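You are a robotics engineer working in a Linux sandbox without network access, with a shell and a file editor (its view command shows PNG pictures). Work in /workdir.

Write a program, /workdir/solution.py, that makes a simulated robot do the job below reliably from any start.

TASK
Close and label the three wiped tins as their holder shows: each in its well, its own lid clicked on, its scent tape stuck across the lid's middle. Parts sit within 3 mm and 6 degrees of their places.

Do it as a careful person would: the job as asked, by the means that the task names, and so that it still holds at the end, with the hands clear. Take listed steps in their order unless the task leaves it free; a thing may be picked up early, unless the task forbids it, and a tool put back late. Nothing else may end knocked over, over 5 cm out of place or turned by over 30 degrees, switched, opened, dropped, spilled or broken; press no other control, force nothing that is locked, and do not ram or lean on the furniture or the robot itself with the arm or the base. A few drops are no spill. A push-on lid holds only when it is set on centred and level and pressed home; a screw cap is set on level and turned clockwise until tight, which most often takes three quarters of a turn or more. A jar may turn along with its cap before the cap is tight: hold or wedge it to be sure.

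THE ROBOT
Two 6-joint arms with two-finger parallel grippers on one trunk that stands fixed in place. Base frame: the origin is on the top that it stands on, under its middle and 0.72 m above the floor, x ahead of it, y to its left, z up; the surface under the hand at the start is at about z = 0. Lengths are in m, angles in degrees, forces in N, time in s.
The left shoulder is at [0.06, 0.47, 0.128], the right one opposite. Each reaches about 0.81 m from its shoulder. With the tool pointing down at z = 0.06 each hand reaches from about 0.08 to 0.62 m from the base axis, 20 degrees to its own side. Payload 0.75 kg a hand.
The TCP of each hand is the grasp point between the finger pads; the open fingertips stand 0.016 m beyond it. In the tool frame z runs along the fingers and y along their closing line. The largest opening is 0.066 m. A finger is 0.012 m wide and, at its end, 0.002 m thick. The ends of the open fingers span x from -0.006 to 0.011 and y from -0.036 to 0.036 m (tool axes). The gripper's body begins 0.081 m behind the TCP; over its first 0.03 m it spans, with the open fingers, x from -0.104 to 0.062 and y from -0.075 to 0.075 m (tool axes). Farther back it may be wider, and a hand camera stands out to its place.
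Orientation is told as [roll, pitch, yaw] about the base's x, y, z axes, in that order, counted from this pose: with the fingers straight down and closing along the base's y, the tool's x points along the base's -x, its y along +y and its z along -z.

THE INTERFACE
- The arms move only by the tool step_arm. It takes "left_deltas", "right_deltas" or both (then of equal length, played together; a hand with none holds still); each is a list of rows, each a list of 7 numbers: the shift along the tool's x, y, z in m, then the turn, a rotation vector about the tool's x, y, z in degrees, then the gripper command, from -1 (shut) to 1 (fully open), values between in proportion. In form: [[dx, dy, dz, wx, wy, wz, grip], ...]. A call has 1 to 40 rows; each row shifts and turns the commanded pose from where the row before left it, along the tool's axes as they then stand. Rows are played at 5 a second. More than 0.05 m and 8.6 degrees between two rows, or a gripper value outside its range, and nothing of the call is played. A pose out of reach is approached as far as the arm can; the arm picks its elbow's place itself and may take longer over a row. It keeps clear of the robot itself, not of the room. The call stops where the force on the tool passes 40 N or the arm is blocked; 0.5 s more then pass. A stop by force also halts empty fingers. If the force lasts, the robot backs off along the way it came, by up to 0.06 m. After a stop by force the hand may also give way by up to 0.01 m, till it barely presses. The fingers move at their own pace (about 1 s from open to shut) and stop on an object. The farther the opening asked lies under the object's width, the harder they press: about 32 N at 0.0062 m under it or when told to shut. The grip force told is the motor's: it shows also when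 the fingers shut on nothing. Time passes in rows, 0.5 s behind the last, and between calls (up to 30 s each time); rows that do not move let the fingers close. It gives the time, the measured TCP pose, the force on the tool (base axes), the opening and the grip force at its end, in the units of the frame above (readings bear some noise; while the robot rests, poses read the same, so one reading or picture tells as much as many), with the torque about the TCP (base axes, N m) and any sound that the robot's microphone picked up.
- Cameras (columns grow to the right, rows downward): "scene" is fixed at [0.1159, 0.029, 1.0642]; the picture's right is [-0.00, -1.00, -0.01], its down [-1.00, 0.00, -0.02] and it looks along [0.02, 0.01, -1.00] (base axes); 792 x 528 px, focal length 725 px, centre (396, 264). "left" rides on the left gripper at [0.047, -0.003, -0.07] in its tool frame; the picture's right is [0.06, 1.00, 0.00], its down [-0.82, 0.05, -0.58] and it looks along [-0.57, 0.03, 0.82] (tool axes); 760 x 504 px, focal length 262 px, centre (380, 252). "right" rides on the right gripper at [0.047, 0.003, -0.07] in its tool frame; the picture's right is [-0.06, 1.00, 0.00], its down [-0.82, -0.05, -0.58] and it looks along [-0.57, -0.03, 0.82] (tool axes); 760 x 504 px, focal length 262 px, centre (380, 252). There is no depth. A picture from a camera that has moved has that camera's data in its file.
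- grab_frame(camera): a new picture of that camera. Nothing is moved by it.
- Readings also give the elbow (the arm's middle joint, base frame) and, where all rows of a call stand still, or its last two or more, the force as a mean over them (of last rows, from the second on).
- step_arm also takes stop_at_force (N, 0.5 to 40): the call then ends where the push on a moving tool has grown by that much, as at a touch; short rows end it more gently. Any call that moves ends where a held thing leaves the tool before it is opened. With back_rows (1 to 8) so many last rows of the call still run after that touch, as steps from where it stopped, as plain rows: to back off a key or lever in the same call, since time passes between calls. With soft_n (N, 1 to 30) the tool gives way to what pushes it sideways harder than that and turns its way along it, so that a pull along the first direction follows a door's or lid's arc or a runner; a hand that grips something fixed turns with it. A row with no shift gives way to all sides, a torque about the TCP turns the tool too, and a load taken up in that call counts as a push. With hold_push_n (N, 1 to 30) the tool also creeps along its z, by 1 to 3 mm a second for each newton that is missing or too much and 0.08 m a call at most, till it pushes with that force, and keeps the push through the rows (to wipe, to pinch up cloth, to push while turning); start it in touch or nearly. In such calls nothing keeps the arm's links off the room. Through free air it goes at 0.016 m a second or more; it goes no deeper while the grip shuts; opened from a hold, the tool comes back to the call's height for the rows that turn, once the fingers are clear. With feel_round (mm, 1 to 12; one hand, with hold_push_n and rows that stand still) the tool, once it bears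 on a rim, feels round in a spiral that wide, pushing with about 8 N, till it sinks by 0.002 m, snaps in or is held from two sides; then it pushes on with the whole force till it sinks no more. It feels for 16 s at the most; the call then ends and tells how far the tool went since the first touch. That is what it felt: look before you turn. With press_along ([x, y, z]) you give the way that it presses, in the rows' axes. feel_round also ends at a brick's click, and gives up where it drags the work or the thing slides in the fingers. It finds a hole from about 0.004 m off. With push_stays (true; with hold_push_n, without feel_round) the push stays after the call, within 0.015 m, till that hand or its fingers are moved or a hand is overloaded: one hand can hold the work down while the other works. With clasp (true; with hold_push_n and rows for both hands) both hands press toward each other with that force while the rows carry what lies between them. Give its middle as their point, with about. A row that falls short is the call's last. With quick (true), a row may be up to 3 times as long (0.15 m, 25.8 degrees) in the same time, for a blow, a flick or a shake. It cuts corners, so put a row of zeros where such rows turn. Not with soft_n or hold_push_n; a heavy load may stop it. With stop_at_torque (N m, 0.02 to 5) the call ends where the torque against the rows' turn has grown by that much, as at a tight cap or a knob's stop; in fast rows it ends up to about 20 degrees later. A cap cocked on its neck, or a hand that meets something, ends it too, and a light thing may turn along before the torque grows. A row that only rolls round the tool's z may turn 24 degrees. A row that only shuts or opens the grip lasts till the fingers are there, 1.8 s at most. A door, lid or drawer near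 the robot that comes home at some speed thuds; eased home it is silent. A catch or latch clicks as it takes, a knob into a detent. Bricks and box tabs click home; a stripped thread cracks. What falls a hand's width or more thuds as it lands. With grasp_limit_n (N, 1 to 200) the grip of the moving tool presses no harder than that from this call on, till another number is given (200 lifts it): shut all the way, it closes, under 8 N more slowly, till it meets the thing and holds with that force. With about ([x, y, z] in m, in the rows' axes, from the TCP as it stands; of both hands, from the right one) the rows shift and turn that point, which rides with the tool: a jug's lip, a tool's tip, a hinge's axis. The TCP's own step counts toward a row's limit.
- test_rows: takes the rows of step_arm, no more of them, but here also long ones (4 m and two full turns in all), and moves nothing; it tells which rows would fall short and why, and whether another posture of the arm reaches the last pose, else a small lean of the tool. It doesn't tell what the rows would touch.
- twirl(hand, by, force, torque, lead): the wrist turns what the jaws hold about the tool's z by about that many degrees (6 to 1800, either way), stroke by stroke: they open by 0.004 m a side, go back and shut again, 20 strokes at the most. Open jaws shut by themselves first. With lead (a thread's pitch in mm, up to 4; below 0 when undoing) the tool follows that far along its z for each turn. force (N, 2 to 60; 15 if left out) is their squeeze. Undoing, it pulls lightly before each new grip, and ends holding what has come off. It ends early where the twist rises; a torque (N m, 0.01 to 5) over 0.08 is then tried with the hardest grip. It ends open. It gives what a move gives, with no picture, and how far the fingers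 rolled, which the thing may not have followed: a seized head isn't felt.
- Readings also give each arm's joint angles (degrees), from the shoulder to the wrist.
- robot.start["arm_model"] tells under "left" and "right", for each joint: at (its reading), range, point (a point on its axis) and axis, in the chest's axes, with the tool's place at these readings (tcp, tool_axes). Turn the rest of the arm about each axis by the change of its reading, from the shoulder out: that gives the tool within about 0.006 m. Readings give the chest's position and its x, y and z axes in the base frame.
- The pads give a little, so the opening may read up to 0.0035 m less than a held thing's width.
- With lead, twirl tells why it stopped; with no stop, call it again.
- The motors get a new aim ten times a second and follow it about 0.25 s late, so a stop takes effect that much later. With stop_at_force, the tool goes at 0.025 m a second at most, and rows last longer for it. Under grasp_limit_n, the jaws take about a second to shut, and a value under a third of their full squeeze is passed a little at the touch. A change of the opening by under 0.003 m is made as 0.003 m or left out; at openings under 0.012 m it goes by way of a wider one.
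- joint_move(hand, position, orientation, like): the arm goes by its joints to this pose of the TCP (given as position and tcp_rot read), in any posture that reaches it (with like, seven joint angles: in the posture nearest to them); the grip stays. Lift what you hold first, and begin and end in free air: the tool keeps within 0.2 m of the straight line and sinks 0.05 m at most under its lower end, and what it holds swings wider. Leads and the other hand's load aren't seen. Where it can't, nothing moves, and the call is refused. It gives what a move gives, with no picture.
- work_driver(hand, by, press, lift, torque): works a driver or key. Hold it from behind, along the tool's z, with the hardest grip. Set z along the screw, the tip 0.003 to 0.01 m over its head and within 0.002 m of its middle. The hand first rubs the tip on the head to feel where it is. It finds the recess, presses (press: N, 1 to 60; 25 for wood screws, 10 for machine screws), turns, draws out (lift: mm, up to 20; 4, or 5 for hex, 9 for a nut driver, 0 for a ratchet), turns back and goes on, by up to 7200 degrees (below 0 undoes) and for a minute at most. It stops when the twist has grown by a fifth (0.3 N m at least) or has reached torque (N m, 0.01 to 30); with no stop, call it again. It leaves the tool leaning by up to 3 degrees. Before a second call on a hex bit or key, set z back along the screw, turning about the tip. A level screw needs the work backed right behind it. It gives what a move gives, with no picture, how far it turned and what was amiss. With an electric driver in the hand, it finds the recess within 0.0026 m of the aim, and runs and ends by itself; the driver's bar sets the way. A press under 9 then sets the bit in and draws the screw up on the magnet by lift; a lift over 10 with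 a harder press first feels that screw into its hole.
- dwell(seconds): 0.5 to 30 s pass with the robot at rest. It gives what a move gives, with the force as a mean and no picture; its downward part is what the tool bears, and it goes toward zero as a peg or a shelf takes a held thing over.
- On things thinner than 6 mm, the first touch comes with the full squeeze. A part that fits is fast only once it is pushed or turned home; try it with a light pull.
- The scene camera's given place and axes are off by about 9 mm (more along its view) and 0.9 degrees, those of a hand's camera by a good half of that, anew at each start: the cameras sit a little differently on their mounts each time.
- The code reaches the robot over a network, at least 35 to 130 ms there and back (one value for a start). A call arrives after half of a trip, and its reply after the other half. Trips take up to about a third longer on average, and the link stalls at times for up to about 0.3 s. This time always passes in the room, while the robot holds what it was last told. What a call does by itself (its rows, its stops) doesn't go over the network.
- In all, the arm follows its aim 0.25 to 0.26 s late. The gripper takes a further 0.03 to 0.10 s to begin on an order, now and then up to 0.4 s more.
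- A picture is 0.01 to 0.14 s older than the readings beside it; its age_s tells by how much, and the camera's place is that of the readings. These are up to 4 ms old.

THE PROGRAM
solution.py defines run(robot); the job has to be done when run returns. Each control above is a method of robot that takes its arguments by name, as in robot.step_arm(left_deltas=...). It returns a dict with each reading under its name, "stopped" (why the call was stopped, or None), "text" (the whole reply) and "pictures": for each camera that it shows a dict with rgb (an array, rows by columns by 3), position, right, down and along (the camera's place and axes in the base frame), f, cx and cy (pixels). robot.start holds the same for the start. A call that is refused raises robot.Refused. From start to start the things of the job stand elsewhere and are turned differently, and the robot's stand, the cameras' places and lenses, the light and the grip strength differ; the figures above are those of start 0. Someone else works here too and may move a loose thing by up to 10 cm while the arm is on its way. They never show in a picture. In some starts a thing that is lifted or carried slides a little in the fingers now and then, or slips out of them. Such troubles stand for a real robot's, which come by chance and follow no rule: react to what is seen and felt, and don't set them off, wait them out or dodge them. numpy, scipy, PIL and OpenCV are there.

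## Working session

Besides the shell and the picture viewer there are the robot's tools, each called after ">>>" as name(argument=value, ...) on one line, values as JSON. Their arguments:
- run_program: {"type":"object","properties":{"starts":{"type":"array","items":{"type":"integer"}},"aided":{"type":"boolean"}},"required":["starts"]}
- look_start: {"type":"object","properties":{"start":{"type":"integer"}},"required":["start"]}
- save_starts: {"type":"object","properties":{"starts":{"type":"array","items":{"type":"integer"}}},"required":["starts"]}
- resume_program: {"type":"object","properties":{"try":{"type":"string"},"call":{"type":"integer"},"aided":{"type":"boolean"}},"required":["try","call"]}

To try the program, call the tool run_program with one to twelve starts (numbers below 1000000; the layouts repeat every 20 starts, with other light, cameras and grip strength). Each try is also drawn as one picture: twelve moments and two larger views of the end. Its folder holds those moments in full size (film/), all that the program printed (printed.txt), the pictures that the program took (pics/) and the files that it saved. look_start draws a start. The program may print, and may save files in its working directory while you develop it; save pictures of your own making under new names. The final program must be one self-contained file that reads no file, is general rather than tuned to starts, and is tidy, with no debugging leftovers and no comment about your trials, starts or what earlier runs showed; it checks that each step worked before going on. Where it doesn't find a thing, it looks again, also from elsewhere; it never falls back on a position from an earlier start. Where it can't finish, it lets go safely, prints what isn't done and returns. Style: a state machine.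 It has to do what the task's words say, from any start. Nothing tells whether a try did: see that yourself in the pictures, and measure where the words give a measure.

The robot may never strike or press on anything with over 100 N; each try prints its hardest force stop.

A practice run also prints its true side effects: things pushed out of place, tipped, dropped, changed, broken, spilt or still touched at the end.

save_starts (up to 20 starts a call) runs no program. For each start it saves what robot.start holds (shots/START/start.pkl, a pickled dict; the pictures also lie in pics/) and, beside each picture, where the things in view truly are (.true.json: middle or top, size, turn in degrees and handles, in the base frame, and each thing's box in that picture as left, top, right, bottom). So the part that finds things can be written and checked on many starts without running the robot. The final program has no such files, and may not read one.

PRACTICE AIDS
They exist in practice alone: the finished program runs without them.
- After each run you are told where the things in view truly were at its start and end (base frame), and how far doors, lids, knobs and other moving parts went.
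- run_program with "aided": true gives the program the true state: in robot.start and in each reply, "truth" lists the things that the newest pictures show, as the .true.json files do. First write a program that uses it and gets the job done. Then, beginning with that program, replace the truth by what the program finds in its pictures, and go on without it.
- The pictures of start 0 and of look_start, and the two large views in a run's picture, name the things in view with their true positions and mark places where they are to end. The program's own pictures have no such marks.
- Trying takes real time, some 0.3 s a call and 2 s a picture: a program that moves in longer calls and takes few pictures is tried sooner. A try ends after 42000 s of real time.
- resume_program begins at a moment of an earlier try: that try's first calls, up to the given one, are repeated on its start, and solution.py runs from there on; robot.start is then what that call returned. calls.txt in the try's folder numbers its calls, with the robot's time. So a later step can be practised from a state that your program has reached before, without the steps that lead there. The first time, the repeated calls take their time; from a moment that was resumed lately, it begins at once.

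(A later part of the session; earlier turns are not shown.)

```bash
cd /workdir && cat src/p1*.py src/p2*.py
```

```text
"""Close and label three tins as their holder shows.

The left hand seats each tin and clicks its lid on, the right hand brings the tape, and the left hand rubs it down.
The arms' readings are some millimetres and degrees off, so every fine move is made from a hand camera's picture:
edge models of the things are fitted to it, and a Kalman filter learns the arms' errors along with the things' places.
"""
import collections
import itertools

import cv2
import numpy as np
from scipy.spatial.transform import Rotation

UP = np.array([0.0, 0.0, 1.0])
DOWNWARD = np.diag([-1.0, 1.0, -1.0])      # tool axes with the fingers straight down
TIP = np.array([0.0032, 0.0, 0.016])       # middle of the fingertips, from the TCP
OPEN = 0.066
TRAVEL = 0.1                               # height of the left fingertips on the way, when empty
CLEAR = 0.125                              # height of the fingertips that clears the block too
CARRY = 0.062                              # height of a carried tin's or lid's bottom

HOLDER_TOP, HOLDER_HALF = 0.022, (0.125, 0.05)
WELL_X, WELL_Y, WELL_RADIUS, WELL_FLOOR = (-0.08, 0.0, 0.08), 0.0127, 0.0293, 0.010
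LEGEND_X, LEGEND_Y = 0.1228, (-0.0477, -0.0233)
DOT_X, DOT_Y = -0.0277, -0.0355            # a legend's colour dot, from its well's x
TRAY_FLOOR = 0.004
TIN_TOP, LID_TOP = 0.048, 0.050            # of a tin in its well, open and closed
NECK_RADIUS = 0.0275
BLOCK_TOP = 0.0703
TAPE_LENGTH, TAPE_WIDTH = 0.048, 0.018


class Trouble(Exception):
    """A step didn't work; the message says how."""


# ---------------------------------------------------------------- geometry

def turn(vector):
    return Rotation.from_rotvec(vector).as_matrix()


def about(axis, degrees):
    return Rotation.from_euler(axis, degrees, degrees=True).as_matrix()


def rotvec(matrix):
    return Rotation.from_matrix(matrix).as_rotvec()


def skew(v):
    return np.array([[0, -v[2], v[1]], [v[2], 0, -v[0]], [-v[1], v[0], 0]])


def norm(v):
    return float(np.linalg.norm(v))


def orthonormal(columns):
    u, _, vt = np.linalg.svd(np.array(columns, float).T)
    return u @ vt


class Pose:
    """A position and axes. A twist is a shift and a rotation vector about the position, both in the outer frame."""

    def __init__(self, p=(0, 0, 0), R=np.eye(3)):
        self.p, self.R = np.array(p, float), np.array(R, float)

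    def __matmul__(self, other):
        return Pose(self.p + self.R @ other.p, self.R @ other.R)

    def __call__(self, points):
        return np.asarray(points, float) @ self.R.T + self.p

    def inverse(self):
        return Pose(-self.R.T @ self.p, self.R.T)

    def shifted(self, shift):
        return Pose(self.p + shift, self.R)

    def twisted(self, twist):
        return Pose(self.p + twist[:3], turn(twist[3:]) @ self.R)

    def twist_to(self, other):
        return np.r_[other.p - self.p, rotvec(other.R @ self.R.T)]

    @property
    def yaw(self):
        return float(np.degrees(np.arctan2(self.R[1, 0], self.R[0, 0])))

    @property
    def tilt(self):
        return float(np.degrees(np.arccos(np.clip(self.R[2, 2], -1, 1))))


def flat(x, y, z, yaw=0.0):
    return Pose((x, y, z), about("z", yaw))


def hand_at(tips, axes):
    """The TCP's pose that puts the fingertips there."""
    return Pose(tips, axes) @ Pose(-TIP)


def downward(yaw=0.0, pitch=0.0, roll=0.0):
    return about("xyz", [roll, pitch, yaw]) @ DOWNWARD


class Chain:
    """An arm's kinematics, from its six joints to the TCP."""

    def __init__(self, model, chest):
        self.used = [i for i, axis in enumerate(model["axis"]) if np.any(axis)]
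        axes = np.array(model["axis"])[self.used]
        self.axes = axes / np.linalg.norm(axes, axis=1, keepdims=True)
        self.points = np.array(model["point"])[self.used] + chest
        self.rest = np.radians(model["at"])[self.used]
        self.limits = np.radians(model["range"])[self.used].T
        self.tool = Pose(np.array(model["tcp"]) + chest, orthonormal(model["tool_axes"]))

    def forward(self, q):
        """The TCP's pose, its Jacobian, and the joints' places."""
        link, axes, points = Pose(), [], []
        for axis, point, R in zip(self.axes, self.points, turn(self.axes * (q - self.rest)[:, None])):
            axes.append(link.R @ axis)
            points.append(link(point))
            link = link @ Pose(point - R @ point, R)
        tcp, axes, points = link @ self.tool, np.array(axes), np.array(points)
        return tcp, np.vstack([np.cross(axes, tcp.p - points).T, axes.T]), points

    def inverse(self, goal, q):
        """The joints nearest to q for that pose of the TCP, and the error left."""
        for _ in range(40):
            tcp, J, _ = self.forward(q)
            error = tcp.twist_to(goal)
            if norm(error) < 1e-6:
                break
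            step = np.linalg.solve(J.T @ J + 1e-5 * np.eye(6), J.T @ error)
            q = q + step / max(1.0, np.abs(step).max() / 0.3)
        return q, norm(error)
# ---------------------------------------------------------------- edge models

class Edges:
    """Points on a thing's edges with their tangents; sign is +1 where the left side is the brighter, 0 if unknown."""

    def __init__(self, points, tangents, sign=0):
        self.points, self.tangents = points, tangents
        self.sign = np.zeros(len(points)) + sign

    def __add__(self, other):
        return Edges(np.vstack([self.points, other.points]), np.vstack([self.tangents, other.tangents]),
                     np.r_[self.sign, other.sign])

    def __getitem__(self, keep):
        return Edges(self.points[keep], self.tangents[keep], self.sign[keep])

    def placed(self, pose):
        return Edges(pose(self.points), self.tangents @ pose.R.T, self.sign)

    def tolerance(self, pixel_size):
        """How many pixels a point that was found may lie off the model."""
        return 0.8

    def find(self, view, pose, reach):
        """For each point the best step in the picture across it: pixel, normal, whether found, whether in view."""
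        pixels, along, normal = view.outline(self.placed(pose))
        offsets = np.arange(-reach - 1, reach + 1.01, 0.5)
        slope = view.slopes(pixels[:, None] + normal[:, None] * offsets[None, :, None], along)
        strength = np.linalg.norm(slope, axis=2) * (self.sign[:, None] * slope.sum(2) >= 0)
        offset, score = best_peak(strength, offsets[1:-1], reach)
        visible = view.sees(pose(self.points))
        return pixels + normal * offset[:, None], normal, visible & (score > 0.12), visible


class Ring(Edges):
    """A narrow round band that is full of edges and has smooth ground on both sides: a tin's rim, a lid's groove."""

    def __init__(self, inner, outer):
        middle = circle((inner + outer) / 2, 90)
        super().__init__(middle.points, middle.tangents)
        self.radius, self.half = (inner + outer) / 2, (outer - inner) / 2

    def tolerance(self, pixel_size):
        return max(0.9, 0.6 * self.half / pixel_size)

    def find(self, view, pose, reach):
        _, along, normal = view.outline(self.placed(pose))
        pixel = view.pixel_size(pose.p)
        half = round(2 * self.half / pixel + 2.5)
        kernel = np.r_[np.full(6, -0.6 / 6), np.full(2 * half + 1, 1 / (2 * half + 1)), np.full(4, -0.4 / 4), 0, 0]
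        steps = np.arange(-round(2 * reach) - half - 7, round(2 * reach) + half + 8) / 2
        across = view.project(pose(self.points[:, None] * (1 + steps * pixel / self.radius)[None, :, None]))
        power = np.square(view.slopes(across, along)).sum(2)
        busy = power / (power + max(6 * np.median(power[:, :6]), 0.01))
        response = cv2.filter2D(busy, -1, kernel[None].astype(np.float32))[:, half + 6:-half - 6]
        offset, score = best_peak(response, steps[half + 7:-half - 7], 1.5 * reach)
        visible = view.sees(pose(self.points))
        target = view.project(pose(self.points * (1 + offset * pixel / self.radius)[:, None]))
        return target, normal, visible & (score > 0.15), visible


def best_peak(strength, offsets, reach):
    """For each row the place of its best peak, with a liking for those near the middle, and its height."""
    peaks = (strength[:, 1:-1] >= strength[:, :-2]) & (strength[:, 1:-1] > strength[:, 2:])
    score = peaks * strength[:, 1:-1] * np.exp(-0.5 * (offsets[1:-1] / reach) ** 2)
    best, each = score.argmax(1) + 1, np.arange(len(strength))
    before, top, after = (strength[each, best + k] for k in (-1, 0, 1))
    return offsets[best] + 0.25 * (before - after) / np.minimum(before - 2 * top + after, -1e-6), score.max(1)


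def line(a, b, count, sign=0):
    a, b = np.array(a, float), np.array(b, float)
    share = (np.arange(count)[:, None] + 0.5) / count
    return Edges(a + (b - a) * share, np.tile((b - a) / norm(b - a), (count, 1)), sign)


def circle(radius, count, centre=(0, 0, 0)):
    angle = np.arange(count) * 2 * np.pi / count
    cos, sin = np.cos(angle), np.sin(angle)
    return Edges(np.c_[cos, sin, 0 * cos] * radius + centre, np.c_[-sin, cos, 0 * cos])


def rectangle(x0, x1, y0, y1, along, across, sign):
    return (line((x0, y0, 0), (x1, y0, 0), along, sign) + line((x1, y0, 0), (x1, y1, 0), across, sign)
            + line((x1, y1, 0), (x0, y1, 0), along, sign) + line((x0, y1, 0), (x0, y0, 0), across, sign))


def holder_edges():
    x, y = HOLDER_HALF
    edges = rectangle(-LEGEND_X, LEGEND_X, *LEGEND_Y, 60, 14, 1) + line((x, y, 0), (-x, y, 0), 60)
    edges += line((x, -0.02, 0), (x, y, 0), 24) + line((-x, y, 0), (-x, -0.02, 0), 24)
    for well in WELL_X:
        edges += circle(WELL_RADIUS, 56, (well, WELL_Y, 0))
    return edges


def finger_corners(side, width):
    """A finger's two tip corners in the tool frame, and the ways its outer and inner edges run back from them."""
    y = side * (width / 2 + 0.0001)
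    return (np.array([0.0084, y, 0.016]), np.array([-0.002, y, 0.016]),
            np.array([0.178, side * 0.517, -1]), np.array([-0.353, side * 0.097, -1]))


def finger_edges(side, width):
    a, b, outer, inner = finger_corners(side, width)
    return (line(a + outer * 0.028, a + outer * 0.002, 30, -side) + line(a + (b - a) * 0.12, b + (a - b) * 0.12, 14, -side)
            + line(b + inner * 0.002, b + inner * 0.045, 30, -side))


def bent_tape(slope, height):
    """Side view of a tape that is held by one third and rests on its far end: its ends and creases, from the held end on.

    The held third has this slope and ends at this height; the origin is where the tape's middle will lie.
    """
    angles = np.radians(slope - np.outer(np.linspace(0, slope, 200), [0, 1, 1.53])).clip(0)
    angles = angles[np.argmin(abs(np.sin(angles[:, 1:]).sum(1) * TAPE_LENGTH / 3 - height))]
    steps = np.c_[-np.cos(angles), 0 * angles, np.sin(angles)] * TAPE_LENGTH / 3
    return np.cumsum(np.vstack([(TAPE_LENGTH / 2, 0, 0), steps[::-1]]), 0)[::-1]


def bent_tape_edges(profile):
    side = np.array([0, TAPE_WIDTH / 2, 0])
    edges = line(profile[3] - side, profile[3] + side, 20, 1)
    for a, b in (profile[1:3], profile[2:4]):
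        edges += line(a - side, b - side, 14, 1) + line(b + side, a + side, 14, 1)
    return edges


HOLDER_EDGES = holder_edges()
TAPE_EDGES = rectangle(-TAPE_LENGTH / 2, TAPE_LENGTH / 2, -TAPE_WIDTH / 2, TAPE_WIDTH / 2, 32, 16, 1)

Part = collections.namedtuple("Part", "ring radius height grip_depth")
PARTS = {"tin": Part(Ring(0.0264, 0.0272), 0.028, 0.038, 0.021), "lid": Part(Ring(0.0229, 0.025), 0.029, 0.012, 0.009)}


# ---------------------------------------------------------------- pictures

class Fit:
    """A fitted pose, the information matrix of its twist, and how many of the edge points in view agree with it."""

    def __init__(self, pose, information, agreeing, visible):
        self.pose, self.information, self.agreeing, self.visible = pose, information, agreeing, visible
        self.quality = agreeing / max(visible, 1)


def sample(image, pixels, interpolation=cv2.INTER_LINEAR):
    pixels = np.clip(pixels, -99, 9999).astype(np.float32)
    return cv2.remap(image, pixels[..., 0], pixels[..., 1], interpolation)


class View:
    """A picture, its camera's pose, and a mask of the pixels that are free of the robot and of things in front."""

    def __init__(self, picture):
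        self.rgb = np.ascontiguousarray(picture["rgb"], np.uint8)
        self.image = cv2.GaussianBlur(np.sqrt(self.rgb.astype(np.float32) + 4), (0, 0), 0.7)
        self.camera = Pose(picture["position"], orthonormal([picture[k] for k in ("right", "down", "along")]))
        self.focal, self.centre = picture["f"], np.array([picture["cx"], picture["cy"]]) - 0.5
        self.free = np.pad(np.ones(np.subtract(self.rgb.shape[:2], 8), np.uint8), 4)

    def project(self, points):
        local = (np.asarray(points) - self.camera.p) @ self.camera.R
        return local[..., :2] / np.maximum(local[..., 2:], 1e-3) * self.focal + self.centre

    def pixel_size(self, point):
        return float((point - self.camera.p) @ self.camera.R[:, 2]) / self.focal

    def hide(self, points, margin=3):
        hull = cv2.convexHull(np.clip(self.project(points), -9999, 9999).astype(np.int32))
        cv2.fillConvexPoly(self.free, hull, 0)
        cv2.polylines(self.free, [hull], True, 0, 2 * margin + 1)

    def sees(self, points):
        return sample(self.free, self.project(points)[None], cv2.INTER_NEAREST)[0] > 0

    def plan(self, pose, half_x, half_y, step):
        """The picture as it falls on the pose's xy plane (columns along x, rows along y), and where that is valid."""
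        x, y = (np.arange(-round(half / step), round(half / step) + 1) * step for half in (half_x, half_y))
        pixels = self.project(pose(np.stack(np.broadcast_arrays(x[None], y[:, None], 0.0), -1)))
        magnified = self.focal * step / norm(pose.p - self.camera.p)
        rgb = cv2.GaussianBlur(self.rgb, (0, 0), 0.4 * magnified) if magnified > 1.5 else self.rgb
        return sample(rgb, pixels).astype(np.float32), sample(self.free, pixels, cv2.INTER_NEAREST)

    def outline(self, edges):
        """The edge points' pixels, with the directions along the edge and to its left."""
        pixels = self.project(edges.points)
        along = self.project(edges.points + edges.tangents * 1e-4) - pixels
        along /= np.linalg.norm(along, axis=1, keepdims=True) + 1e-12
        return pixels, along, np.c_[along[:, 1], -along[:, 0]]

    def slopes(self, across, along):
        """The picture's slope on lines of pixels that cross an edge, half a pixel apart."""
        profile = sum(sample(self.image, across + k * along[:, None], cv2.INTER_CUBIC) for k in (-1, 0, 1)) / 3
        return profile[:, 2:] - profile[:, :-2]

    def fit(self, edges, pose, sigma, reaches, prior=None):
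        """Move the pose until the edges lie on the picture's; sigma is how far each twist part may leave the prior."""
        prior, stiffness = prior or pose, np.diag(1 / np.square(sigma))
        for reach in reaches:
            target, normal, found, visible = edges.find(self, pose, reach)
            if found.sum() < 12:
                return Fit(pose, np.zeros((6, 6)), 0, visible.sum())
            target, normal, local_points = target[found], normal[found], edges.points[found]
            for round_ in range(4):
                points = pose(local_points)
                error = ((self.project(points) - target) * normal).sum(1)
                local = (points - self.camera.p) @ self.camera.R
                gradient = np.c_[normal, -(normal * local[:, :2]).sum(1) / local[:, 2]] * self.focal / local[:, 2:]
                gradient = gradient @ self.camera.R.T
                J = np.c_[gradient, np.cross(points - pose.p, gradient)]
                scale = max(reach / (2 + 1.5 * round_), 0.5)
                weight = 1 / (scale ** 2 + error ** 2) / 8      # neighbouring points err alike
                information = J.T @ (J * weight[:, None])
                pull = J.T @ (weight * error) + stiffness @ prior.twist_to(pose)
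                pose = pose.twisted(-np.linalg.solve(information + stiffness, pull))
        agreeing = np.exp(-(error / edges.tolerance(self.pixel_size(pose.p))) ** 2).sum()
        return Fit(pose, information, float(agreeing), visible.sum())


def spread(shift, height, tilt, yaw):
    return np.array([shift, shift, height, np.radians(tilt), np.radians(tilt), np.radians(yaw)])


def correlate(image, valid, template):
    """Normalised correlation of a template with the valid part of an image, for each place of the template's middle."""
    def total(a, b):
        return cv2.filter2D(a, -1, b, borderType=cv2.BORDER_CONSTANT)

    valid, ones = valid.astype(np.float32), np.ones(template.shape[:2], np.float32)
    count = np.maximum(total(valid, ones), 1)
    product = image_power = template_power = 0
    for a, b in zip(cv2.split(image), cv2.split(template)):
        a = (a - a.mean()) * valid
        sum_a, sum_b = total(a, ones), total(valid, b)
        product += total(a, b) - sum_a * sum_b / count
        image_power += total(a * a, ones) - sum_a ** 2 / count
        template_power += total(valid, b * b) - sum_b ** 2 / count
    return product / np.sqrt(np.maximum(image_power, 1e-2) * np.maximum(template_power, 1e-2)) * (count / ones.size) ** 0.3


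def peaks_of(score, count, apart):
    """The best local maxima of a score map: value, and column and row from the map's middle."""
    rows, columns = np.nonzero(score >= cv2.dilate(score, np.ones((2 * apart + 1, 2 * apart + 1))))
    order = np.argsort(-score[rows, columns])[:count]
    middle = (np.array(score.shape[::-1]) - 1) / 2
    return [(float(score[rows[i], columns[i]]), np.array([columns[i], rows[i]]) - middle) for i in order]


def shade_and_warmth(rgb):
    """Two channels that tell the things apart under any light: log brightness, and red against blue."""
    log = np.log(rgb + 12)
    return np.dstack([log.mean(2), log[..., 0] - log[..., 2]]).astype(np.float32)


def paint(half_x, half_y, step, ground, patches):
    """A plan view in shade and warmth: a ground, and patches given as a test on x and y with their colour."""
    x, y = np.meshgrid(*(np.arange(-round(half / step), round(half / step) + 1) * step for half in (half_x, half_y)))
    rgb = np.zeros(x.shape + (3,), np.float32) + ground
    for inside, colour in patches:
        rgb[inside(x, y)] = colour
    return shade_and_warmth(rgb)


WOOD, DARK_WOOD, PAPER, WRITING, LINER = (175, 120, 70), (95, 65, 50), (195, 185, 180), (150, 142, 138), (105, 108, 108)


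def legend_template(step):
    """The holder's paper strip, which stays in view when tins stand in the wells."""
    return paint(HOLDER_HALF[0] + 0.012, 0.023, step, WOOD, [
        (lambda x, y: (abs(x) < HOLDER_HALF[0]) & (y + DOT_Y > -HOLDER_HALF[1]), DARK_WOOD),
        (lambda x, y: (abs(x) < LEGEND_X) & (abs(y) < LEGEND_Y[1] - DOT_Y), PAPER)])


def tape_template(step):
    """A tape that sticks out over the block's edge."""
    return paint(0.034, 0.019, step, WOOD, [
        (lambda x, y: x > -0.003, LINER),
        (lambda x, y: (abs(x) < TAPE_LENGTH / 2) & (abs(y) < TAPE_WIDTH / 2), PAPER),
        (lambda x, y: (abs(x) < 0.015) & (abs(y) < 0.005), WRITING)])


def search_plan(view, template, guess, reach, yaws, step, count=1):
    """Poses near the guess at which the template best matches the picture's plan view, best first, with their scores."""
    template = cv2.GaussianBlur(template, (0, 0), 1.0)
    half_y, half_x = np.array(template.shape[:2]) * step / 2
    found = []
    for yaw in yaws:
        frame = guess @ flat(0, 0, 0, yaw)
        rgb, valid = view.plan(frame, half_x + reach, half_y + reach, step)
        score = correlate(cv2.GaussianBlur(shade_and_warmth(rgb), (0, 0), 1.0), cv2.erode(valid, np.ones((3, 3))), template)
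        rows, columns = np.array(template.shape[:2]) // 2
        for value, place in peaks_of(score[rows:-rows, columns:-columns], count, 4):
            found.append((value, frame @ Pose((*place * step, 0))))
    return best_apart(found, count, 0.02)


def best_apart(found, count, apart):
    """The best of these scores and poses, without those that lie near a better one."""
    kept = []
    for score, pose in sorted(found, key=lambda item: -item[0]):
        if len(kept) < count and all(norm((pose.p - other.p)[:2]) > apart for _, other in kept):
            kept.append((score, pose))
    return kept


def calibrate_mount(pictures, tcp, width):
    """The hand camera's true pose in the tool frame, from the open fingers' outline; None if they aren't made out.

    The brightest value of each pixel over several pictures sets the black fingers off from any ground.
    """
    view = View(dict(pictures[-1], rgb=np.max([picture["rgb"] for picture in pictures], 0)))
    view.camera = tcp.inverse() @ view.camera
    edges = finger_edges(-1, width) + finger_edges(1, width)
    level = cv2.GaussianBlur(np.log(view.rgb.max(2).astype(np.float32) + 15), (0, 0), 1.5)
    step = 4 * view.outline(edges)[2] * edges.sign[:, None]
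    across, guesses = np.arange(-0.028, 0.028, 0.001), []
    for depth in np.arange(-0.028, 0.028, 0.002):
        shifts = np.stack(np.meshgrid(across, across, depth), -1).reshape(-1, 1, 3) @ view.camera.R.T
        pixels = view.project(edges.points + shifts)
        score = np.minimum(sample(level, pixels + step) - sample(level, pixels - step), 0.7).sum(1)
        guesses.append((score.max(), Pose(shifts[score.argmax(), 0])))
    fits = [view.fit(edges, guess, spread(0.02, 0.02, 0.4, 0.4), (8, 6, 4, 3, 2), Pose())
            for _, guess in sorted(guesses, key=lambda item: -item[0])[:5]]
    best = max(fits, key=lambda fit: fit.agreeing)
    return best.pose.inverse() @ view.camera if best.quality > 0.75 else None


def finger_body(side, width):
    """Points whose hull holds a finger, as far as its own camera sees it."""
    a, b, outer, inner = finger_corners(side, width)
    thick = np.array([0, side * 0.002, 0])
    return np.array([a, b, a + thick, b + thick, a + outer * 0.06, b + inner * 0.095, b + inner * 0.095 + thick * 30])


def ring_scores(view, frame, ring, half, step):
    """For each place in the frame's plane, how well the picture's edges run round it as this ring's would."""
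    border = round(0.032 / step)
    rgb, valid = view.plan(frame, half + border * step, half + border * step, step)
    valid = cv2.erode(valid, np.ones((3, 3))).astype(np.float32)
    smooth = cv2.GaussianBlur(np.sqrt(rgb + 4), (0, 0), 0.7)
    gx, gy = cv2.Sobel(smooth, -1, 1, 0) / 8, cv2.Sobel(smooth, -1, 0, 1) / 8
    weight = valid / ((gx * gx + gy * gy).sum(2) + 0.02)
    x, y = np.meshgrid(*[np.arange(-border, border + 1) * step] * 2)
    radius, angle = np.hypot(x, y), np.arctan2(y, x)
    band = np.exp(-0.5 * (np.maximum(abs(radius - ring.radius) - ring.half, 0) / (0.7 * step)) ** 2)

    def total(image, kernel):
        return cv2.filter2D(image, -1, (kernel / band.sum()).astype(np.float32))[border:-border, border:-border]

    score = total((gx * gx - gy * gy).sum(2) * weight, band * np.cos(2 * angle))
    score += total((2 * gx * gy).sum(2) * weight, band * np.sin(2 * angle))
    return score / np.sqrt(np.maximum(total(valid, band), 0.3))


def fit_ring(view, ring, guess):
    """Fit a ring that is level, or else one that is tilted if that agrees clearly better."""
    level = view.fit(ring, guess, spread(0.003, 0.002, 0.7, 1), (4, 3, 2))
    tilted = view.fit(ring, level.pose, spread(0.003, 0.002, 10, 1), (4, 4, 3, 2), guess)
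    return tilted if tilted.quality > level.quality + 0.1 else level


def cylinder(top, part):
    """Points round a tin or lid whose top has this pose."""
    rim = circle(part.radius, 24).points
    return top(np.vstack([rim, rim - UP * part.height]))


def colour_at(views, pose, half):
    """The median shade and warmth of a square, over the views that see it."""
    plans = [view.plan(pose, half, half, half / 8) for view in views]
    seen = np.vstack([shade_and_warmth(rgb)[valid > 0] for rgb, valid in plans])
    return np.median(seen, 0) if len(seen) else np.full(2, 9.0)


def word_at(view, pose, half_x, half_y):
    """The writing on a patch of paper, brought to a standard size and strength, and its log width over height."""
    grey = view.plan(pose, half_x, half_y, 0.0003)[0].mean(2)
    ink = np.maximum(0.8 - grey / np.percentile(grey, 80), 1e-6)
    moments = cv2.moments(ink)
    middle = np.array([moments["m10"], moments["m01"]]) / moments["m00"]
    size = np.sqrt(np.array([moments["mu20"], moments["mu02"]]) / moments["m00"])
    grid = np.stack(np.meshgrid(np.linspace(-2, 2, 96), np.linspace(-2, 2, 32)), -1)
    ink = cv2.GaussianBlur(sample(ink, middle + grid * size), (0, 0), 2.0)
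    return (ink - ink.mean()) / norm(ink - ink.mean()), np.log(size[0] / size[1])


def word_likeness(a, b):
    return float((a[0] * b[0]).sum()) - (a[1] - b[1]) ** 2


def degraded(fit, camera, shift, along, tilt):
    """A fit's information, allowing for errors of the model: a shift, a share of the distance, and a tilt in degrees."""
    ray = np.r_[fit.pose.p - camera.p, 0, 0, 0] * along
    noise = np.diag(np.square(spread(shift, shift, tilt, 0.3 * tilt))) + np.outer(ray, ray)
    return np.linalg.solve(np.eye(6) + fit.information @ noise, fit.information)
```

```bash
cd /workdir && cat src/p3*.py
```

```text
# ---------------------------------------------------------------- what is believed

class Belief:
    """An extended Kalman filter over each arm's errors and each thing's place (x, y, z, yaw in degrees).

    An arm's errors are six joint offsets, a shift of its base, and a twist of its tool.
    """
    ARM_SIGMA = np.r_[np.radians([1.5, 0.4, 0.4, 3, 3, 3]), 0.01, 0.01, 0.002, [0.0007] * 3, np.radians([0.25] * 3)]
    ARM_DRIFT = np.r_[np.radians([0.03] * 6), [0.0001] * 3, [0.00002] * 3, np.radians([0.01] * 3)]

    def __init__(self):
        self.mean, self.covariance, self.index = np.zeros(0), np.zeros((0, 0)), {}

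    def __getitem__(self, name):
        return self.mean[self.index[name]]

    def set(self, name, mean, sigma):
        if name not in self.index:
            self.index[name] = np.arange(len(mean)) + len(self.mean)
            self.mean, self.covariance = np.pad(self.mean, (0, len(mean))), np.pad(self.covariance, (0, len(mean)))
        own = self.index[name]
        self.mean[own] = mean
        self.covariance[own, :] = self.covariance[:, own] = 0
        self.covariance[own, own] = np.square(sigma)

    def put(self, name, pose, shift, height, yaw=10.0):
        self.set(name, [*pose.p, pose.yaw], [shift, shift, height, yaw])

    def loosen(self, name, sigma):
        self.covariance[self.index[name], self.index[name]] += np.square(sigma)

    def pose(self, name):
        return flat(*self[name])

    def update(self, view, name, seen, information):
        """Take in that a hand's view shows the thing at that pose, unless that is too surprising."""
        arm, own = view.arm, np.r_[self.index[view.arm.side], self.index[name]]

        def miss(state):
            camera = arm.true_pose(view.q, state[:-4]) @ arm.mount
            return (view.camera @ camera.inverse() @ flat(*state[-4:])).twist_to(seen)

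        mean = self.mean
        for _ in range(3):
            error = miss(mean[own])
            H = np.array([error - miss(mean[own] + step) for step in 1e-6 * np.eye(len(own))]).T / 1e-6
            error = error + H @ (mean - self.mean)[own]
            cross = self.covariance[:, own] @ H.T
            weight = np.linalg.solve(np.eye(6) + information @ H @ cross[own], information)
            mean = self.mean + cross @ weight @ error
        self.surprise = float(np.sqrt(max(error @ weight @ error, 0)))
        if self.surprise > 6:
            return False
        covariance = self.covariance - cross @ weight @ cross.T
        self.mean, self.covariance = mean, (covariance + covariance.T) / 2
        view.camera = arm.true_pose(view.q, self[arm.side]) @ arm.mount
        return True


# ---------------------------------------------------------------- an arm

class Arm:
    """Moves a hand to true poses. It plans in the joints, and leads each joint by what its friction and load hold back."""

    def __init__(self, robot, side, belief):
        self.robot, self.side, self.belief = robot, side, belief
        self.chain = Chain(robot.start["arm_model"][side], np.array(robot.start["chest position"]))
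        belief.set(side, np.zeros(len(Belief.ARM_SIGMA)), Belief.ARM_SIGMA)
        self.other, self.mount, self.opening, self.snapped = None, None, OPEN, False
        self.more_sag, self.more_friction = np.zeros(6), np.zeros(6)
        self.take(robot.start)
        self.aim, self.anchored = self.q + self.lead(self.q, 0), False

    def take(self, reply):
        """Keep the readings of a reply."""
        self.reply = reply
        self.read = Pose(reply[self.side + "_position"], about("xyz", reply[self.side + "_tcp_rot"]) @ DOWNWARD)
        self.q = self.chain.inverse(self.read, np.radians(reply[self.side + "_joint angles"])[self.chain.used])[0]
        self.width = reply[self.side + "_width"]
        self.snapped |= "snap" in reply["text"]

    def true_pose(self, q, errors):
        return self.chain.forward(q + errors[:6])[0].shifted(errors[6:9]) @ Pose().twisted(errors[9:])

    @property
    def pose(self):
        return self.true_pose(self.q, self.belief[self.side])

    def facing(self, point):
        """A level frame at the point, with its x away from the shoulder.

        Moves in its xz plane are the truest: they leave the arm's turning joints at rest.
        """
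        x, y, _ = point - self.chain.points[0]
        return flat(*point, np.degrees(np.arctan2(y, x)))

    def joints_for(self, goal, near):
        """The joint readings at which the TCP truly has that pose; None if it is out of reach."""
        errors = self.belief[self.side]
        q, miss = self.chain.inverse((goal @ Pose().twisted(errors[9:]).inverse()).shifted(-errors[6:9]), near + errors[:6])
        q = q - errors[:6]
        margin = np.radians([2, 2, 8, 2, 2, 2])
        return q if miss < 1e-4 and np.all((q > self.chain.limits[0] + margin) & (q < self.chain.limits[1] - margin)) else None

    def lead(self, q, way):
        """How far a command must lie beyond the joints; way is +1 or -1 for those that move, 0 for those that rest."""
        tcp, J, points = self.chain.forward(q)
        lever = np.cross(J[3:, 1], points[4] - points[1] + 0.3 * (tcp.p - points[4]))[2]
        sag = np.radians([0, 0.17 + 3.2 * lever, -0.38, 0, -0.05, 0])
        friction = np.radians([0.14, 0.07 + 2.22 * abs(lever), 0.36, 0.15, 0.2, 0.19])
        return sag + self.more_sag + (friction + self.more_friction) * way

    def rows_to(self, aims, longer=1):
        """The rows of step_arm that take the command through these joints."""
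        rows, here = [], self.chain.forward(self.aim)[0]
        for aim in aims:
            there = self.chain.forward(aim)[0]
            twist = here.twist_to(there)
            count = int(max(norm(twist[:3]) / 0.049, np.degrees(norm(twist[3:])) / 8.4) / longer) + 1
            for _ in range(count):
                local = np.r_[twist[:3] @ here.R, np.degrees(twist[3:] @ here.R)] / count
                rows.append([*map(float, local), 2 * self.opening / OPEN - 1])
                here = here.twisted(twist / count)
        return rows

    def play(self, aims):
        """Send the command through these joints; tell whether it got through."""
        rows = self.rows_to(aims)
        for first in range(0, len(rows), 40):
            reply = self.robot.step_arm(**{self.side + "_deltas": rows[first:first + 40]})
            for arm in (self, self.other):
                arm.take(reply)
                if reply["stopped"]:      # the robot then commands both hands to where they are
                    arm.aim, arm.anchored = arm.q, False
            if reply["stopped"]:
                return False
        self.aim = aims[-1]
        return True

    def legs(self, goals, pace):
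        """For each goal the joints along the straight line to it, pace metres apart."""
        legs, q, here = [], self.q, self.pose
        for goal in goals:
            twist = here.twist_to(goal)
            count = int(max(norm(twist[:3]), 0.3 * norm(twist[3:])) / pace) + 1
            legs.append([])
            for step in range(1, count + 1):
                q = self.joints_for(here.twisted(twist * step / count), q)
                if q is None:
                    raise Trouble(f"the {self.side} hand can't reach {goal.p.round(2).tolist()}")
                legs[-1].append(q)
            here = goal
        return legs

    def path(self, goals, pace):
        return [q for leg in self.legs(goals, pace) for q in leg]

    def reaches(self, *goals):
        """Whether the hand can go through these poses without meeting the robot's own body."""
        try:
            rows = self.rows_to([q + self.lead(q, 0) for q in self.path(goals, 0.08)], longer=3)
            return "fall short" not in self.robot.test_rows(**{self.side + "_deltas": rows})["text"]
        except (Trouble, self.robot.Refused):
            return False

    def strain(self, q):
        """How near a posture comes to the trunk, to the wrist's singularity, to full stretch and to the joints' limits."""
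        tcp, _, points = self.chain.forward(q)
        links = [points[3] + share * (points[4] - points[3]) for share in (0, 0.5, 1)]
        body = tcp([(x, 0, z) for x, z in ((0, -0.15), (0, -0.1), (-0.07, -0.11), (0.03, -0.1))])
        trunk = min(norm(point[:2]) for point in [*links, *body])
        wrist, elbow, room = np.degrees([abs(q[4]), q[2], abs(q - self.chain.limits).min()])
        return 200 * max(0.115 - trunk, 0) + 0.2 * max(22 - wrist, 0) + 0.004 * max(45 - elbow, 0) ** 2 + 0.1 * max(7 - room, 0)

    def awkwardness(self, goals):
        """The mean of the worst strain on the way and the worst at the goals; infinite if they are out of reach."""
        try:
            strains = [[self.strain(q) for q in leg] for leg in self.legs(goals, 0.06)]
        except Trouble:
            return np.inf
        return (max(map(max, strains)) + max(leg[-1] for leg in strains)) / 2

    def easiest(self, ways, goals, cost):
        """The way that is least awkward and costly, of those whose goals the hand can go through."""
        for total, way in sorted((self.awkwardness(goals(*way)) + cost(*way), way) for way in ways):
            if total < np.inf and self.reaches(*goals(*way)):
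                return way
        raise Trouble(f"the {self.side} hand finds no way to its work")

    def move(self, *goals, pace=0.03, learn=False):
        """Go along straight lines through the goals, pace metres a row; in free air, learn from what the joints miss."""
        aims, at, way = [], self.q, np.zeros(6)
        for q in self.path(goals, pace):
            moving = abs(q - at) > np.radians(0.06)
            way, at = np.where(moving, np.sign(q - at), way), np.where(moving, q, at)
            aims.append(q + self.lead(q, way))
        if not self.play(aims + aims[-1:]):
            raise Trouble(f"the {self.side} hand was stopped: {self.reply['stopped']}")
        if learn:
            miss = (q - self.q) * abs(way)
            self.more_sag = np.clip(self.more_sag + 0.35 * miss, -0.012, 0.012)
            self.more_friction = np.clip(self.more_friction + 0.12 * miss * way, -0.002, 0.006)

    def travel(self, *goals):
        """Move through free air, and check the arrival: the robot may cut a command short to keep clear of itself."""
        for _ in range(2):
            self.move(*goals)
            if norm(self.pose.p - goals[-1].p) < 0.01:
                return
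            self.aim, goals = self.q + self.lead(self.q, 0), goals[-1:]
            self.anchor()
        raise Trouble(f"the {self.side} hand doesn't get to {goals[0].p.round(2).tolist()}")

    def park(self, out=0.42):
        """Go to the side, turning the hand the way that the wrist's limits allow."""
        self.rise(CLEAR)
        goal = hand_at((0.24, out if self.side == "left" else -out, 0.2), DOWNWARD)
        halfway = self.chain.forward((self.q + self.chain.inverse(goal, self.chain.rest)[0]) / 2)[0]
        self.travel(Pose((self.pose.p + goal.p) / 2, halfway.R), goal)

    def settle(self, goal, within=0.0006):
        """Correct the hand's place until it is within so many metres of the goal."""
        for _ in range(6):
            miss = self.pose.twist_to(goal)
            if norm(miss[:3]) < within and norm(miss[3:]) < 20 * within:
                return
            self.move(goal, pace=0.015, learn=True)
        if norm(self.pose.p - goal.p) > 8 * within:
            self.more_sag, self.more_friction, self.anchored = np.zeros(6), np.zeros(6), False
            raise Trouble(f"something keeps the {self.side} hand from {goal.p.round(2).tolist()}")

    def rise(self, height):
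        """Go straight up until the fingertips are that high."""
        lift = height - self.pose(TIP)[2]
        if lift > 0.003:
            self.move(self.pose.shifted(UP * min(lift, 0.015)), pace=0.008)
        if lift > 0.018:
            self.move(self.pose.shifted(UP * (lift - 0.015)))
        if not self.anchored:
            self.anchor()

    def grip(self, opening):
        self.opening = opening
        self.play([self.aim] * 4)

    def anchor(self):
        """In free air, make the command known again after the robot has changed it."""
        aim = self.q + self.lead(self.q, 0)
        goal = self.chain.forward(aim)[0]
        angles = Rotation.from_matrix(goal.R @ DOWNWARD).as_euler("xyz", degrees=True)
        try:
            self.take(self.robot.joint_move(hand=self.side, position=goal.p.tolist(), orientation=angles.tolist(),
                                            like=self.reply[self.side + "_joint angles"]))
            self.aim, self.anchored = aim, not self.reply["stopped"]
        except self.robot.Refused:
            self.anchored = False
```

```bash
cd /workdir && cat src/p4*.py
```

```text
# ---------------------------------------------------------------- finding the things

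LOOK_MIDDLE = Pose((0.004, 0, 0))      # of the part of a tape that the fingers leave in view


class HandView(View):
    """A new picture of a hand's camera."""

    def __init__(self, arm):
        self.picture = arm.robot.grab_frame(camera=arm.side)["pictures"][arm.side]
        super().__init__(self.picture)
        self.arm, self.q, self.width = arm, arm.q, arm.width
        arm.belief.loosen(arm.side, Belief.ARM_DRIFT)
        if arm.mount:
            self.place()

    def place(self):
        """Put the camera where it is believed to have been, and mask the fingers."""
        tcp = self.arm.true_pose(self.q, self.arm.belief[self.arm.side])
        self.camera = tcp @ self.arm.mount
        for side in (-1, 1):
            self.hide(tcp(finger_body(side, self.width)), 4)


class Scene:
    """Finds the things and keeps the belief about them. A tin, lid or tape is named by its kind and its well's number."""

    def __init__(self, robot, belief, left, right):
        self.robot, self.belief, self.left, self.right = robot, belief, left, right
        self.filled, self.on_block = set(), {0, 1, 2}
        self.colours, self.words, self.tape_looks = {}, {}, {}

    def look_down(self, arm, spot, height, axes=DOWNWARD):
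        """A view of a spot from above, with the fingertips that high; the hand leans as far as the reach calls for."""
        tips = np.array([np.clip(spot[0] + 0.02, 0.16, 0.38), spot[1], height])
        outward = (tips - arm.chain.points[1]) * (1, 1, 0)
        outward /= norm(outward)
        for lean in np.radians(np.arange(0, 50, 8)):
            goal = hand_at(tips - outward * 0.1 * np.tan(lean), turn(np.cross(outward, UP) * lean) @ axes)
            if arm.awkwardness([goal]) < 0.2:
                break
        arm.travel(goal)
        return HandView(arm)

    def overhead(self):
        return View(self.robot.grab_frame(camera="scene")["pictures"]["scene"])

    def well(self, number, height):
        return Pose(self.belief.pose("holder")((WELL_X[number], WELL_Y, height - HOLDER_TOP)))

    def take_in(self, view, name, fit, shift, share, tilt):
        """Update the belief by a fit; a thing that isn't where it was believed to be is taken to have been moved."""
        information = degraded(fit, view.camera, shift, share, tilt)
        if self.belief.update(view, name, fit.pose, information):
            return True
        self.belief.loosen(name, (0.1, 0.1, 0, 40))
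        return self.belief.update(view, name, fit.pose, information)

    # the holder

    def fit_holder(self, view, pose, sigma, reaches):
        """Fit those of the holder's edges that the tins in its wells don't hide."""
        points, camera = HOLDER_EDGES.points, pose.inverse()(view.camera.p)
        clear = np.ones(len(points), bool)
        for number, height in itertools.product(self.filled, (0, 0.01, 0.02, 0.03)):
            crossing = points + (camera - points) * height / camera[2]
            clear &= np.hypot(crossing[:, 0] - WELL_X[number], crossing[:, 1] - WELL_Y) > 0.032
        return view.fit(HOLDER_EDGES[clear], pose, sigma, reaches)

    def search_holder(self, view, guess, reach, yaws, step, unsure):
        """The best fit of the holder within reach of the guess, or None."""
        to_legend, fits = Pose((0, DOT_Y, 0)), []
        for _, legend in search_plan(view, legend_template(step), guess @ to_legend, reach, yaws, step, 3):
            pose = legend @ to_legend.inverse()
            pixels = max(4, 3 * step / view.pixel_size(pose.p))
            sigma = spread(0.03, 0.03, 5, 8) if unsure else spread(0.01, 0.001, 0.5, 4)
            for scale in (0.93, 1, 1.07) if unsure else (1,):
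                start = Pose(view.camera.p + (pose.p - view.camera.p) * scale, pose.R)
                fits.append(self.fit_holder(view, start, sigma, (pixels, 0.7 * pixels, 4, 3, 2)))
        return max((fit for fit in fits if fit.quality > 0.6 and fit.visible > 100), key=lambda fit: fit.agreeing, default=None)

    def find_holder(self):
        fit = self.search_holder(self.overhead(), flat(0.27, 0.05, HOLDER_TOP), 0.3, range(0, 360, 4), 0.004, True)
        if fit:
            ray = fit.pose.p - self.robot.start["pictures"]["scene"]["position"]
            place = fit.pose.p + ray * (HOLDER_TOP - fit.pose.p[2]) / ray[2]
            self.belief.put("holder", flat(*place, fit.pose.yaw), 0.025, 0.0001, 3)
        return fit is not None

    def see_holder(self, view, reach, unsure=False):
        """Measure the holder in a hand's view, searching that far round; unsure says that the camera's pose is rough."""
        believed = self.belief.pose("holder")
        sigma = spread(0.005, 0.005, 2, 2) if unsure else spread(0.005, 0.001, 0.5, 2)
        fits = [self.fit_holder(view, believed, sigma, reaches) for reaches in ((4, 3, 2), (14, 9, 6, 4, 3, 2))]
        fit = max(fits, key=lambda fit: fit.agreeing)
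        if fit.quality < 0.8:
            turns = round(100 * reach) * 4
            other = self.search_holder(view, believed, reach, range(-turns, turns + 1, 4), 0.003, unsure)
            fit = other if other and other.quality > fit.quality else fit
        return fit.quality > 0.6 and fit.visible > 40 and self.take_in(view, "holder", fit, 0.00015, 0.002, 0.2)

    def calibrate(self, arm):
        """Find the hand camera's place on the hand, and the arm's errors, from several views of the holder."""
        side, views, seen = 1 if arm is self.left else -1, [], 0
        stands = [((0.01, 0.04), (0, 8, 0)), ((-0.02, 0.06), (-60, 0, -15)), ((-0.04, 0.02), (0, -15, -10))]
        for height in (0.17, 0.2, 0.15):
            for (x, y), (yaw, pitch, roll) in stands:
                spot = self.belief.pose("holder").p + (x, side * y, 0)
                views.append(self.look_down(arm, spot, height, downward(side * yaw, pitch, side * roll)))
            arm.mount = arm.mount or calibrate_mount([view.picture for view in views], arm.read, arm.width)
            while arm.mount and views:
                view = views.pop(0)
                view.place()
                seen += self.see_holder(view, 0.06, unsure=True)
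            if seen >= 3:
                return
        raise Trouble(f"the {arm.side} camera doesn't make out its fingers and the holder")

    def read_legend(self):
        """Note the colour and the word that the holder shows for each well."""
        for number, x in enumerate(WELL_X):
            for yaw in (0, -45, 45):
                view = self.look_down(self.left, self.belief.pose("holder")((x, DOT_Y, 0)), 0.1, downward(yaw))
                if self.see_holder(view, 0.12):
                    dot, word = (self.belief.pose("holder") @ Pose((x + along, DOT_Y, 0)) for along in (DOT_X, 0.0125))
                    if view.plan(word, 0.04, 0.01, 0.002)[1].all():
                        self.colours["dot", number] = colour_at([view], dot, 0.005)
                        self.words[number] = word_at(view, word, 0.0285, 0.0105)
                        break
            else:
                raise Trouble("the holder's legend can't be read")

    # tins and lids

    def scan(self, centre):
        """Nine views of the region round a point."""
        shifts = [(x, y * way) for x, way in ((-0.07, 1), (-0.01, -1), (0.05, 1)) for y in (-0.09, 0, 0.09)]
        return [self.look_down(self.left, np.add(centre[:2], shift), 0.16) for shift in shifts]

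    def rounds_in(self, views, kind, centre, floors):
        """Score, pose and colour of the tins or lids that three of the views agree on."""
        found, part = [], PARTS[kind]
        for floor in floors:
            frame = flat(*centre[:2], floor + part.height)
            scores = np.array([cv2.dilate(ring_scores(view, frame, part.ring, 0.2, 0.001), np.ones((3, 3))) for view in views])
            for score, place in peaks_of(cv2.GaussianBlur(np.sort(scores, 0)[-3:].mean(0), (0, 0), 1), 14, 10):
                pose, (column, row) = frame @ Pose((*place * 0.001, 0)), place.astype(int) + len(scores[0]) // 2
                best = [views[i] for i in np.argsort(scores[:, row, column])[-3:]]
                fits = [view.fit(part.ring, pose, spread(0.002, 0.001, 0.7, 1), (3, 2, 2)) for view in best]
                found.append(((score + np.mean([fit.agreeing / max(fit.visible, 45) for fit in fits])) / 2, pose))
        return [(score, pose, colour_at(views, pose, 0.014)) for score, pose in best_apart(found, 6, 0.03) if score > 0.45]

    def find_tins_and_lids(self):
        """Find three tins and three lids that stand together, and match their colours with the legend's."""
        dots = np.array([self.colours["dot", number] for number in range(3)])

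        def merit(three):
            scores, poses, colours = zip(*three)
            places, off = np.array([pose.p for pose in poses]), np.array(colours) - dots
            return sum(scores) - 2 * norm(places - places.mean(0)) - 0.5 * norm(off - off.mean(0))

        for centre in ((0.28, 0.39), (0.24, 0.3), (0.3, 0.5), (0.3, 0.15)):
            views = self.scan(centre)
            for kind in PARTS:
                found = self.rounds_in(views, kind, centre, (TRAY_FLOOR, 0))
                three = max(itertools.permutations(found, 3), key=merit, default=None)
                if three and merit(three) > 1 and (kind, 0) not in self.colours:
                    for number, (_, pose, colour) in enumerate(three):
                        self.belief.put((kind, number), pose, 0.003, 0.001)
                        self.colours[kind, number] = colour
            if all((kind, 0) in self.colours for kind in PARTS):
                return
        raise Trouble("three tins and three lids of the legend's colours aren't to be found")

    def find_again(self, name):
        """Search for a tin or lid that was moved or fell."""
        kind, last = name[0], self.belief.pose(name).p
        others = [self.belief.pose((kind, number)).p for number in range(3) if number != name[1]]
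        floors = (0, TRAY_FLOOR, WELL_FLOOR, 0.016, HOLDER_TOP, 0.028, 0.034, 0.04, 0.046)
        for centre in (last, (0.28, 0.39), self.belief.pose("holder").p, (0.2, 0.25)):
            found = [(score - 4 * max(norm((pose.p - last)[:2]) - 0.12, 0) - 0.1 * norm(colour - self.colours[name]), pose)
                     for score, pose, colour in self.rounds_in(self.scan(centre), kind, centre, floors)
                     if all(norm((pose.p - other)[:2]) > 0.02 for other in others)]
            for score, pose in best_apart(found, 1, 0):
                if score > 0.45:
                    return self.belief.put(name, pose, 0.003, 0.002)
        raise Trouble(f"the {kind} isn't to be found")

    def see_round(self, view, name, reach):
        """Measure a tin or lid within reach of its believed place; the fit, or None if it isn't there."""
        ring, believed = PARTS[name[0]].ring, Pose(self.belief.pose(name).p)
        (score, best), *others = peaks_of(ring_scores(view, believed, ring, reach, 0.0007), 2, 3)
        places = [best, np.zeros(2)] + [place for other, place in others if other > score - 0.1]
        fit = max((fit_ring(view, ring, believed.shifted((*place * 0.0007, 0))) for place in places), key=lambda fit: fit.quality)
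        return fit if score > 0.4 and fit.quality > 0.45 and self.take_in(view, name, fit, 0.0002, 0.01, 30) else None

    def see_in_well(self, view, name, height, unsure=0.0005):
        """Measure a tin or lid that should be at that height in its well; the fit, or None if it isn't there."""
        self.belief.put(name, self.well(name[1], height), 0.003, unsure)
        return self.see_round(view, name, 0.008)

    def see_held(self, view, kind, held):
        """The pose in the hand of the tin or lid that was last seen to have this one; None if it is gone."""
        ring, camera, view.camera = PARTS[kind].ring, view.camera, view.arm.mount
        starts = [held.shifted(UP * slide) for slide in (-0.003, 0, 0.003, 0.006)]
        starts = [start @ Pose((*peaks_of(ring_scores(view, start, ring, 0.012, 0.0007), 1, 3)[0][1] * 0.0007, 0)) for start in starts]
        sigma = np.r_[0.004, 0.001, 0.002, np.radians([1, 4, 1])]
        fit = max((view.fit(ring, start, sigma, (6, 4, 3, 2), held) for start in starts), key=lambda fit: fit.agreeing)
        view.camera = camera
        return fit.pose if fit.quality > 0.35 else None

    # tapes

    def find_tapes(self, numbers):
        """Find the tapes for these wells on the block, and tell them apart by their words."""
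        def tapes_in(view, spot, reach, step):
            return search_plan(view, tape_template(step), flat(*spot[:2], BLOCK_TOP), reach, range(-60, 61, 10), step, 6)

        spots = [pose.p for _, pose in tapes_in(self.overhead(), (0.25, -0.12), 0.28, 0.0015)]
        middle = np.median(spots[:len(numbers)], 0)
        for spot in [middle + (ahead, 0, 0) for ahead in (0, 0.035, -0.035)] + spots:
            view = self.look_down(self.right, spot, 0.15)
            fits = [view.fit(TAPE_EDGES, pose, spread(0.004, 0.002, 1, 6), (5, 3, 2))
                    for score, pose in tapes_in(view, spot, 0.13, 0.001) if score > 0.7]
            tapes = [(fit, word_at(view, fit.pose, 0.0225, 0.0075)) for fit in fits if fit.quality > 0.6 and fit.visible > 90]
            matches = itertools.permutations(tapes, len(numbers))
            best = max(matches, default=(), key=lambda match: sum(
                word_likeness(self.words[number], word) for number, (_, word) in zip(numbers, match)))
            for number, (fit, word) in zip(numbers, best):
                self.belief.put(("tape", number), flat(*fit.pose.p[:2], BLOCK_TOP, fit.pose.yaw), 0.005, 0.0003, 3)
                self.take_in(view, ("tape", number), fit, 0.0002, 0.01, 3)
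                self.words[number] = word
                self.tape_looks["tape", number] = shade_and_warmth(view.plan(fit.pose @ LOOK_MIDDLE, 0.019, 0.008, 0.0005)[0])
            if best:
                return
        raise Trouble("the tapes aren't to be found")

    def see_tape(self, view, name, reaches):
        """Measure a tape on the block, and check that it looks more like this tape than like the others."""
        fit = view.fit(TAPE_EDGES, self.belief.pose(name), spread(0.006, 0.001, 0.5, 4), reaches)
        likeness = {other: search_plan(view, look, fit.pose @ LOOK_MIDDLE, 0.002, [0], 0.0005)[0][0]
                    for other, look in self.tape_looks.items()}
        return fit.quality > 0.6 and max(likeness, key=likeness.get) == name and self.take_in(view, name, fit, 0.0002, 0.01, 3)

    def track_tape(self, view, name, guess, sigma):
        """The pose of a tape that has left the block, by its look and its free edges; None if it isn't near the guess."""
        score, pose = search_plan(view, self.tape_looks[name], guess @ LOOK_MIDDLE, 0.012, range(-30, 31, 3), 0.0005)[0]
        seen = TAPE_EDGES[TAPE_EDGES.points[:, 0] > -0.012]
        camera, frame = view.camera, pose @ LOOK_MIDDLE.inverse()
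        view.camera = frame.inverse() @ camera
        fit = view.fit(seen, Pose(), sigma, (4, 3, 2))
        view.camera = camera
        return frame @ fit.pose if score > 0.5 else None
```

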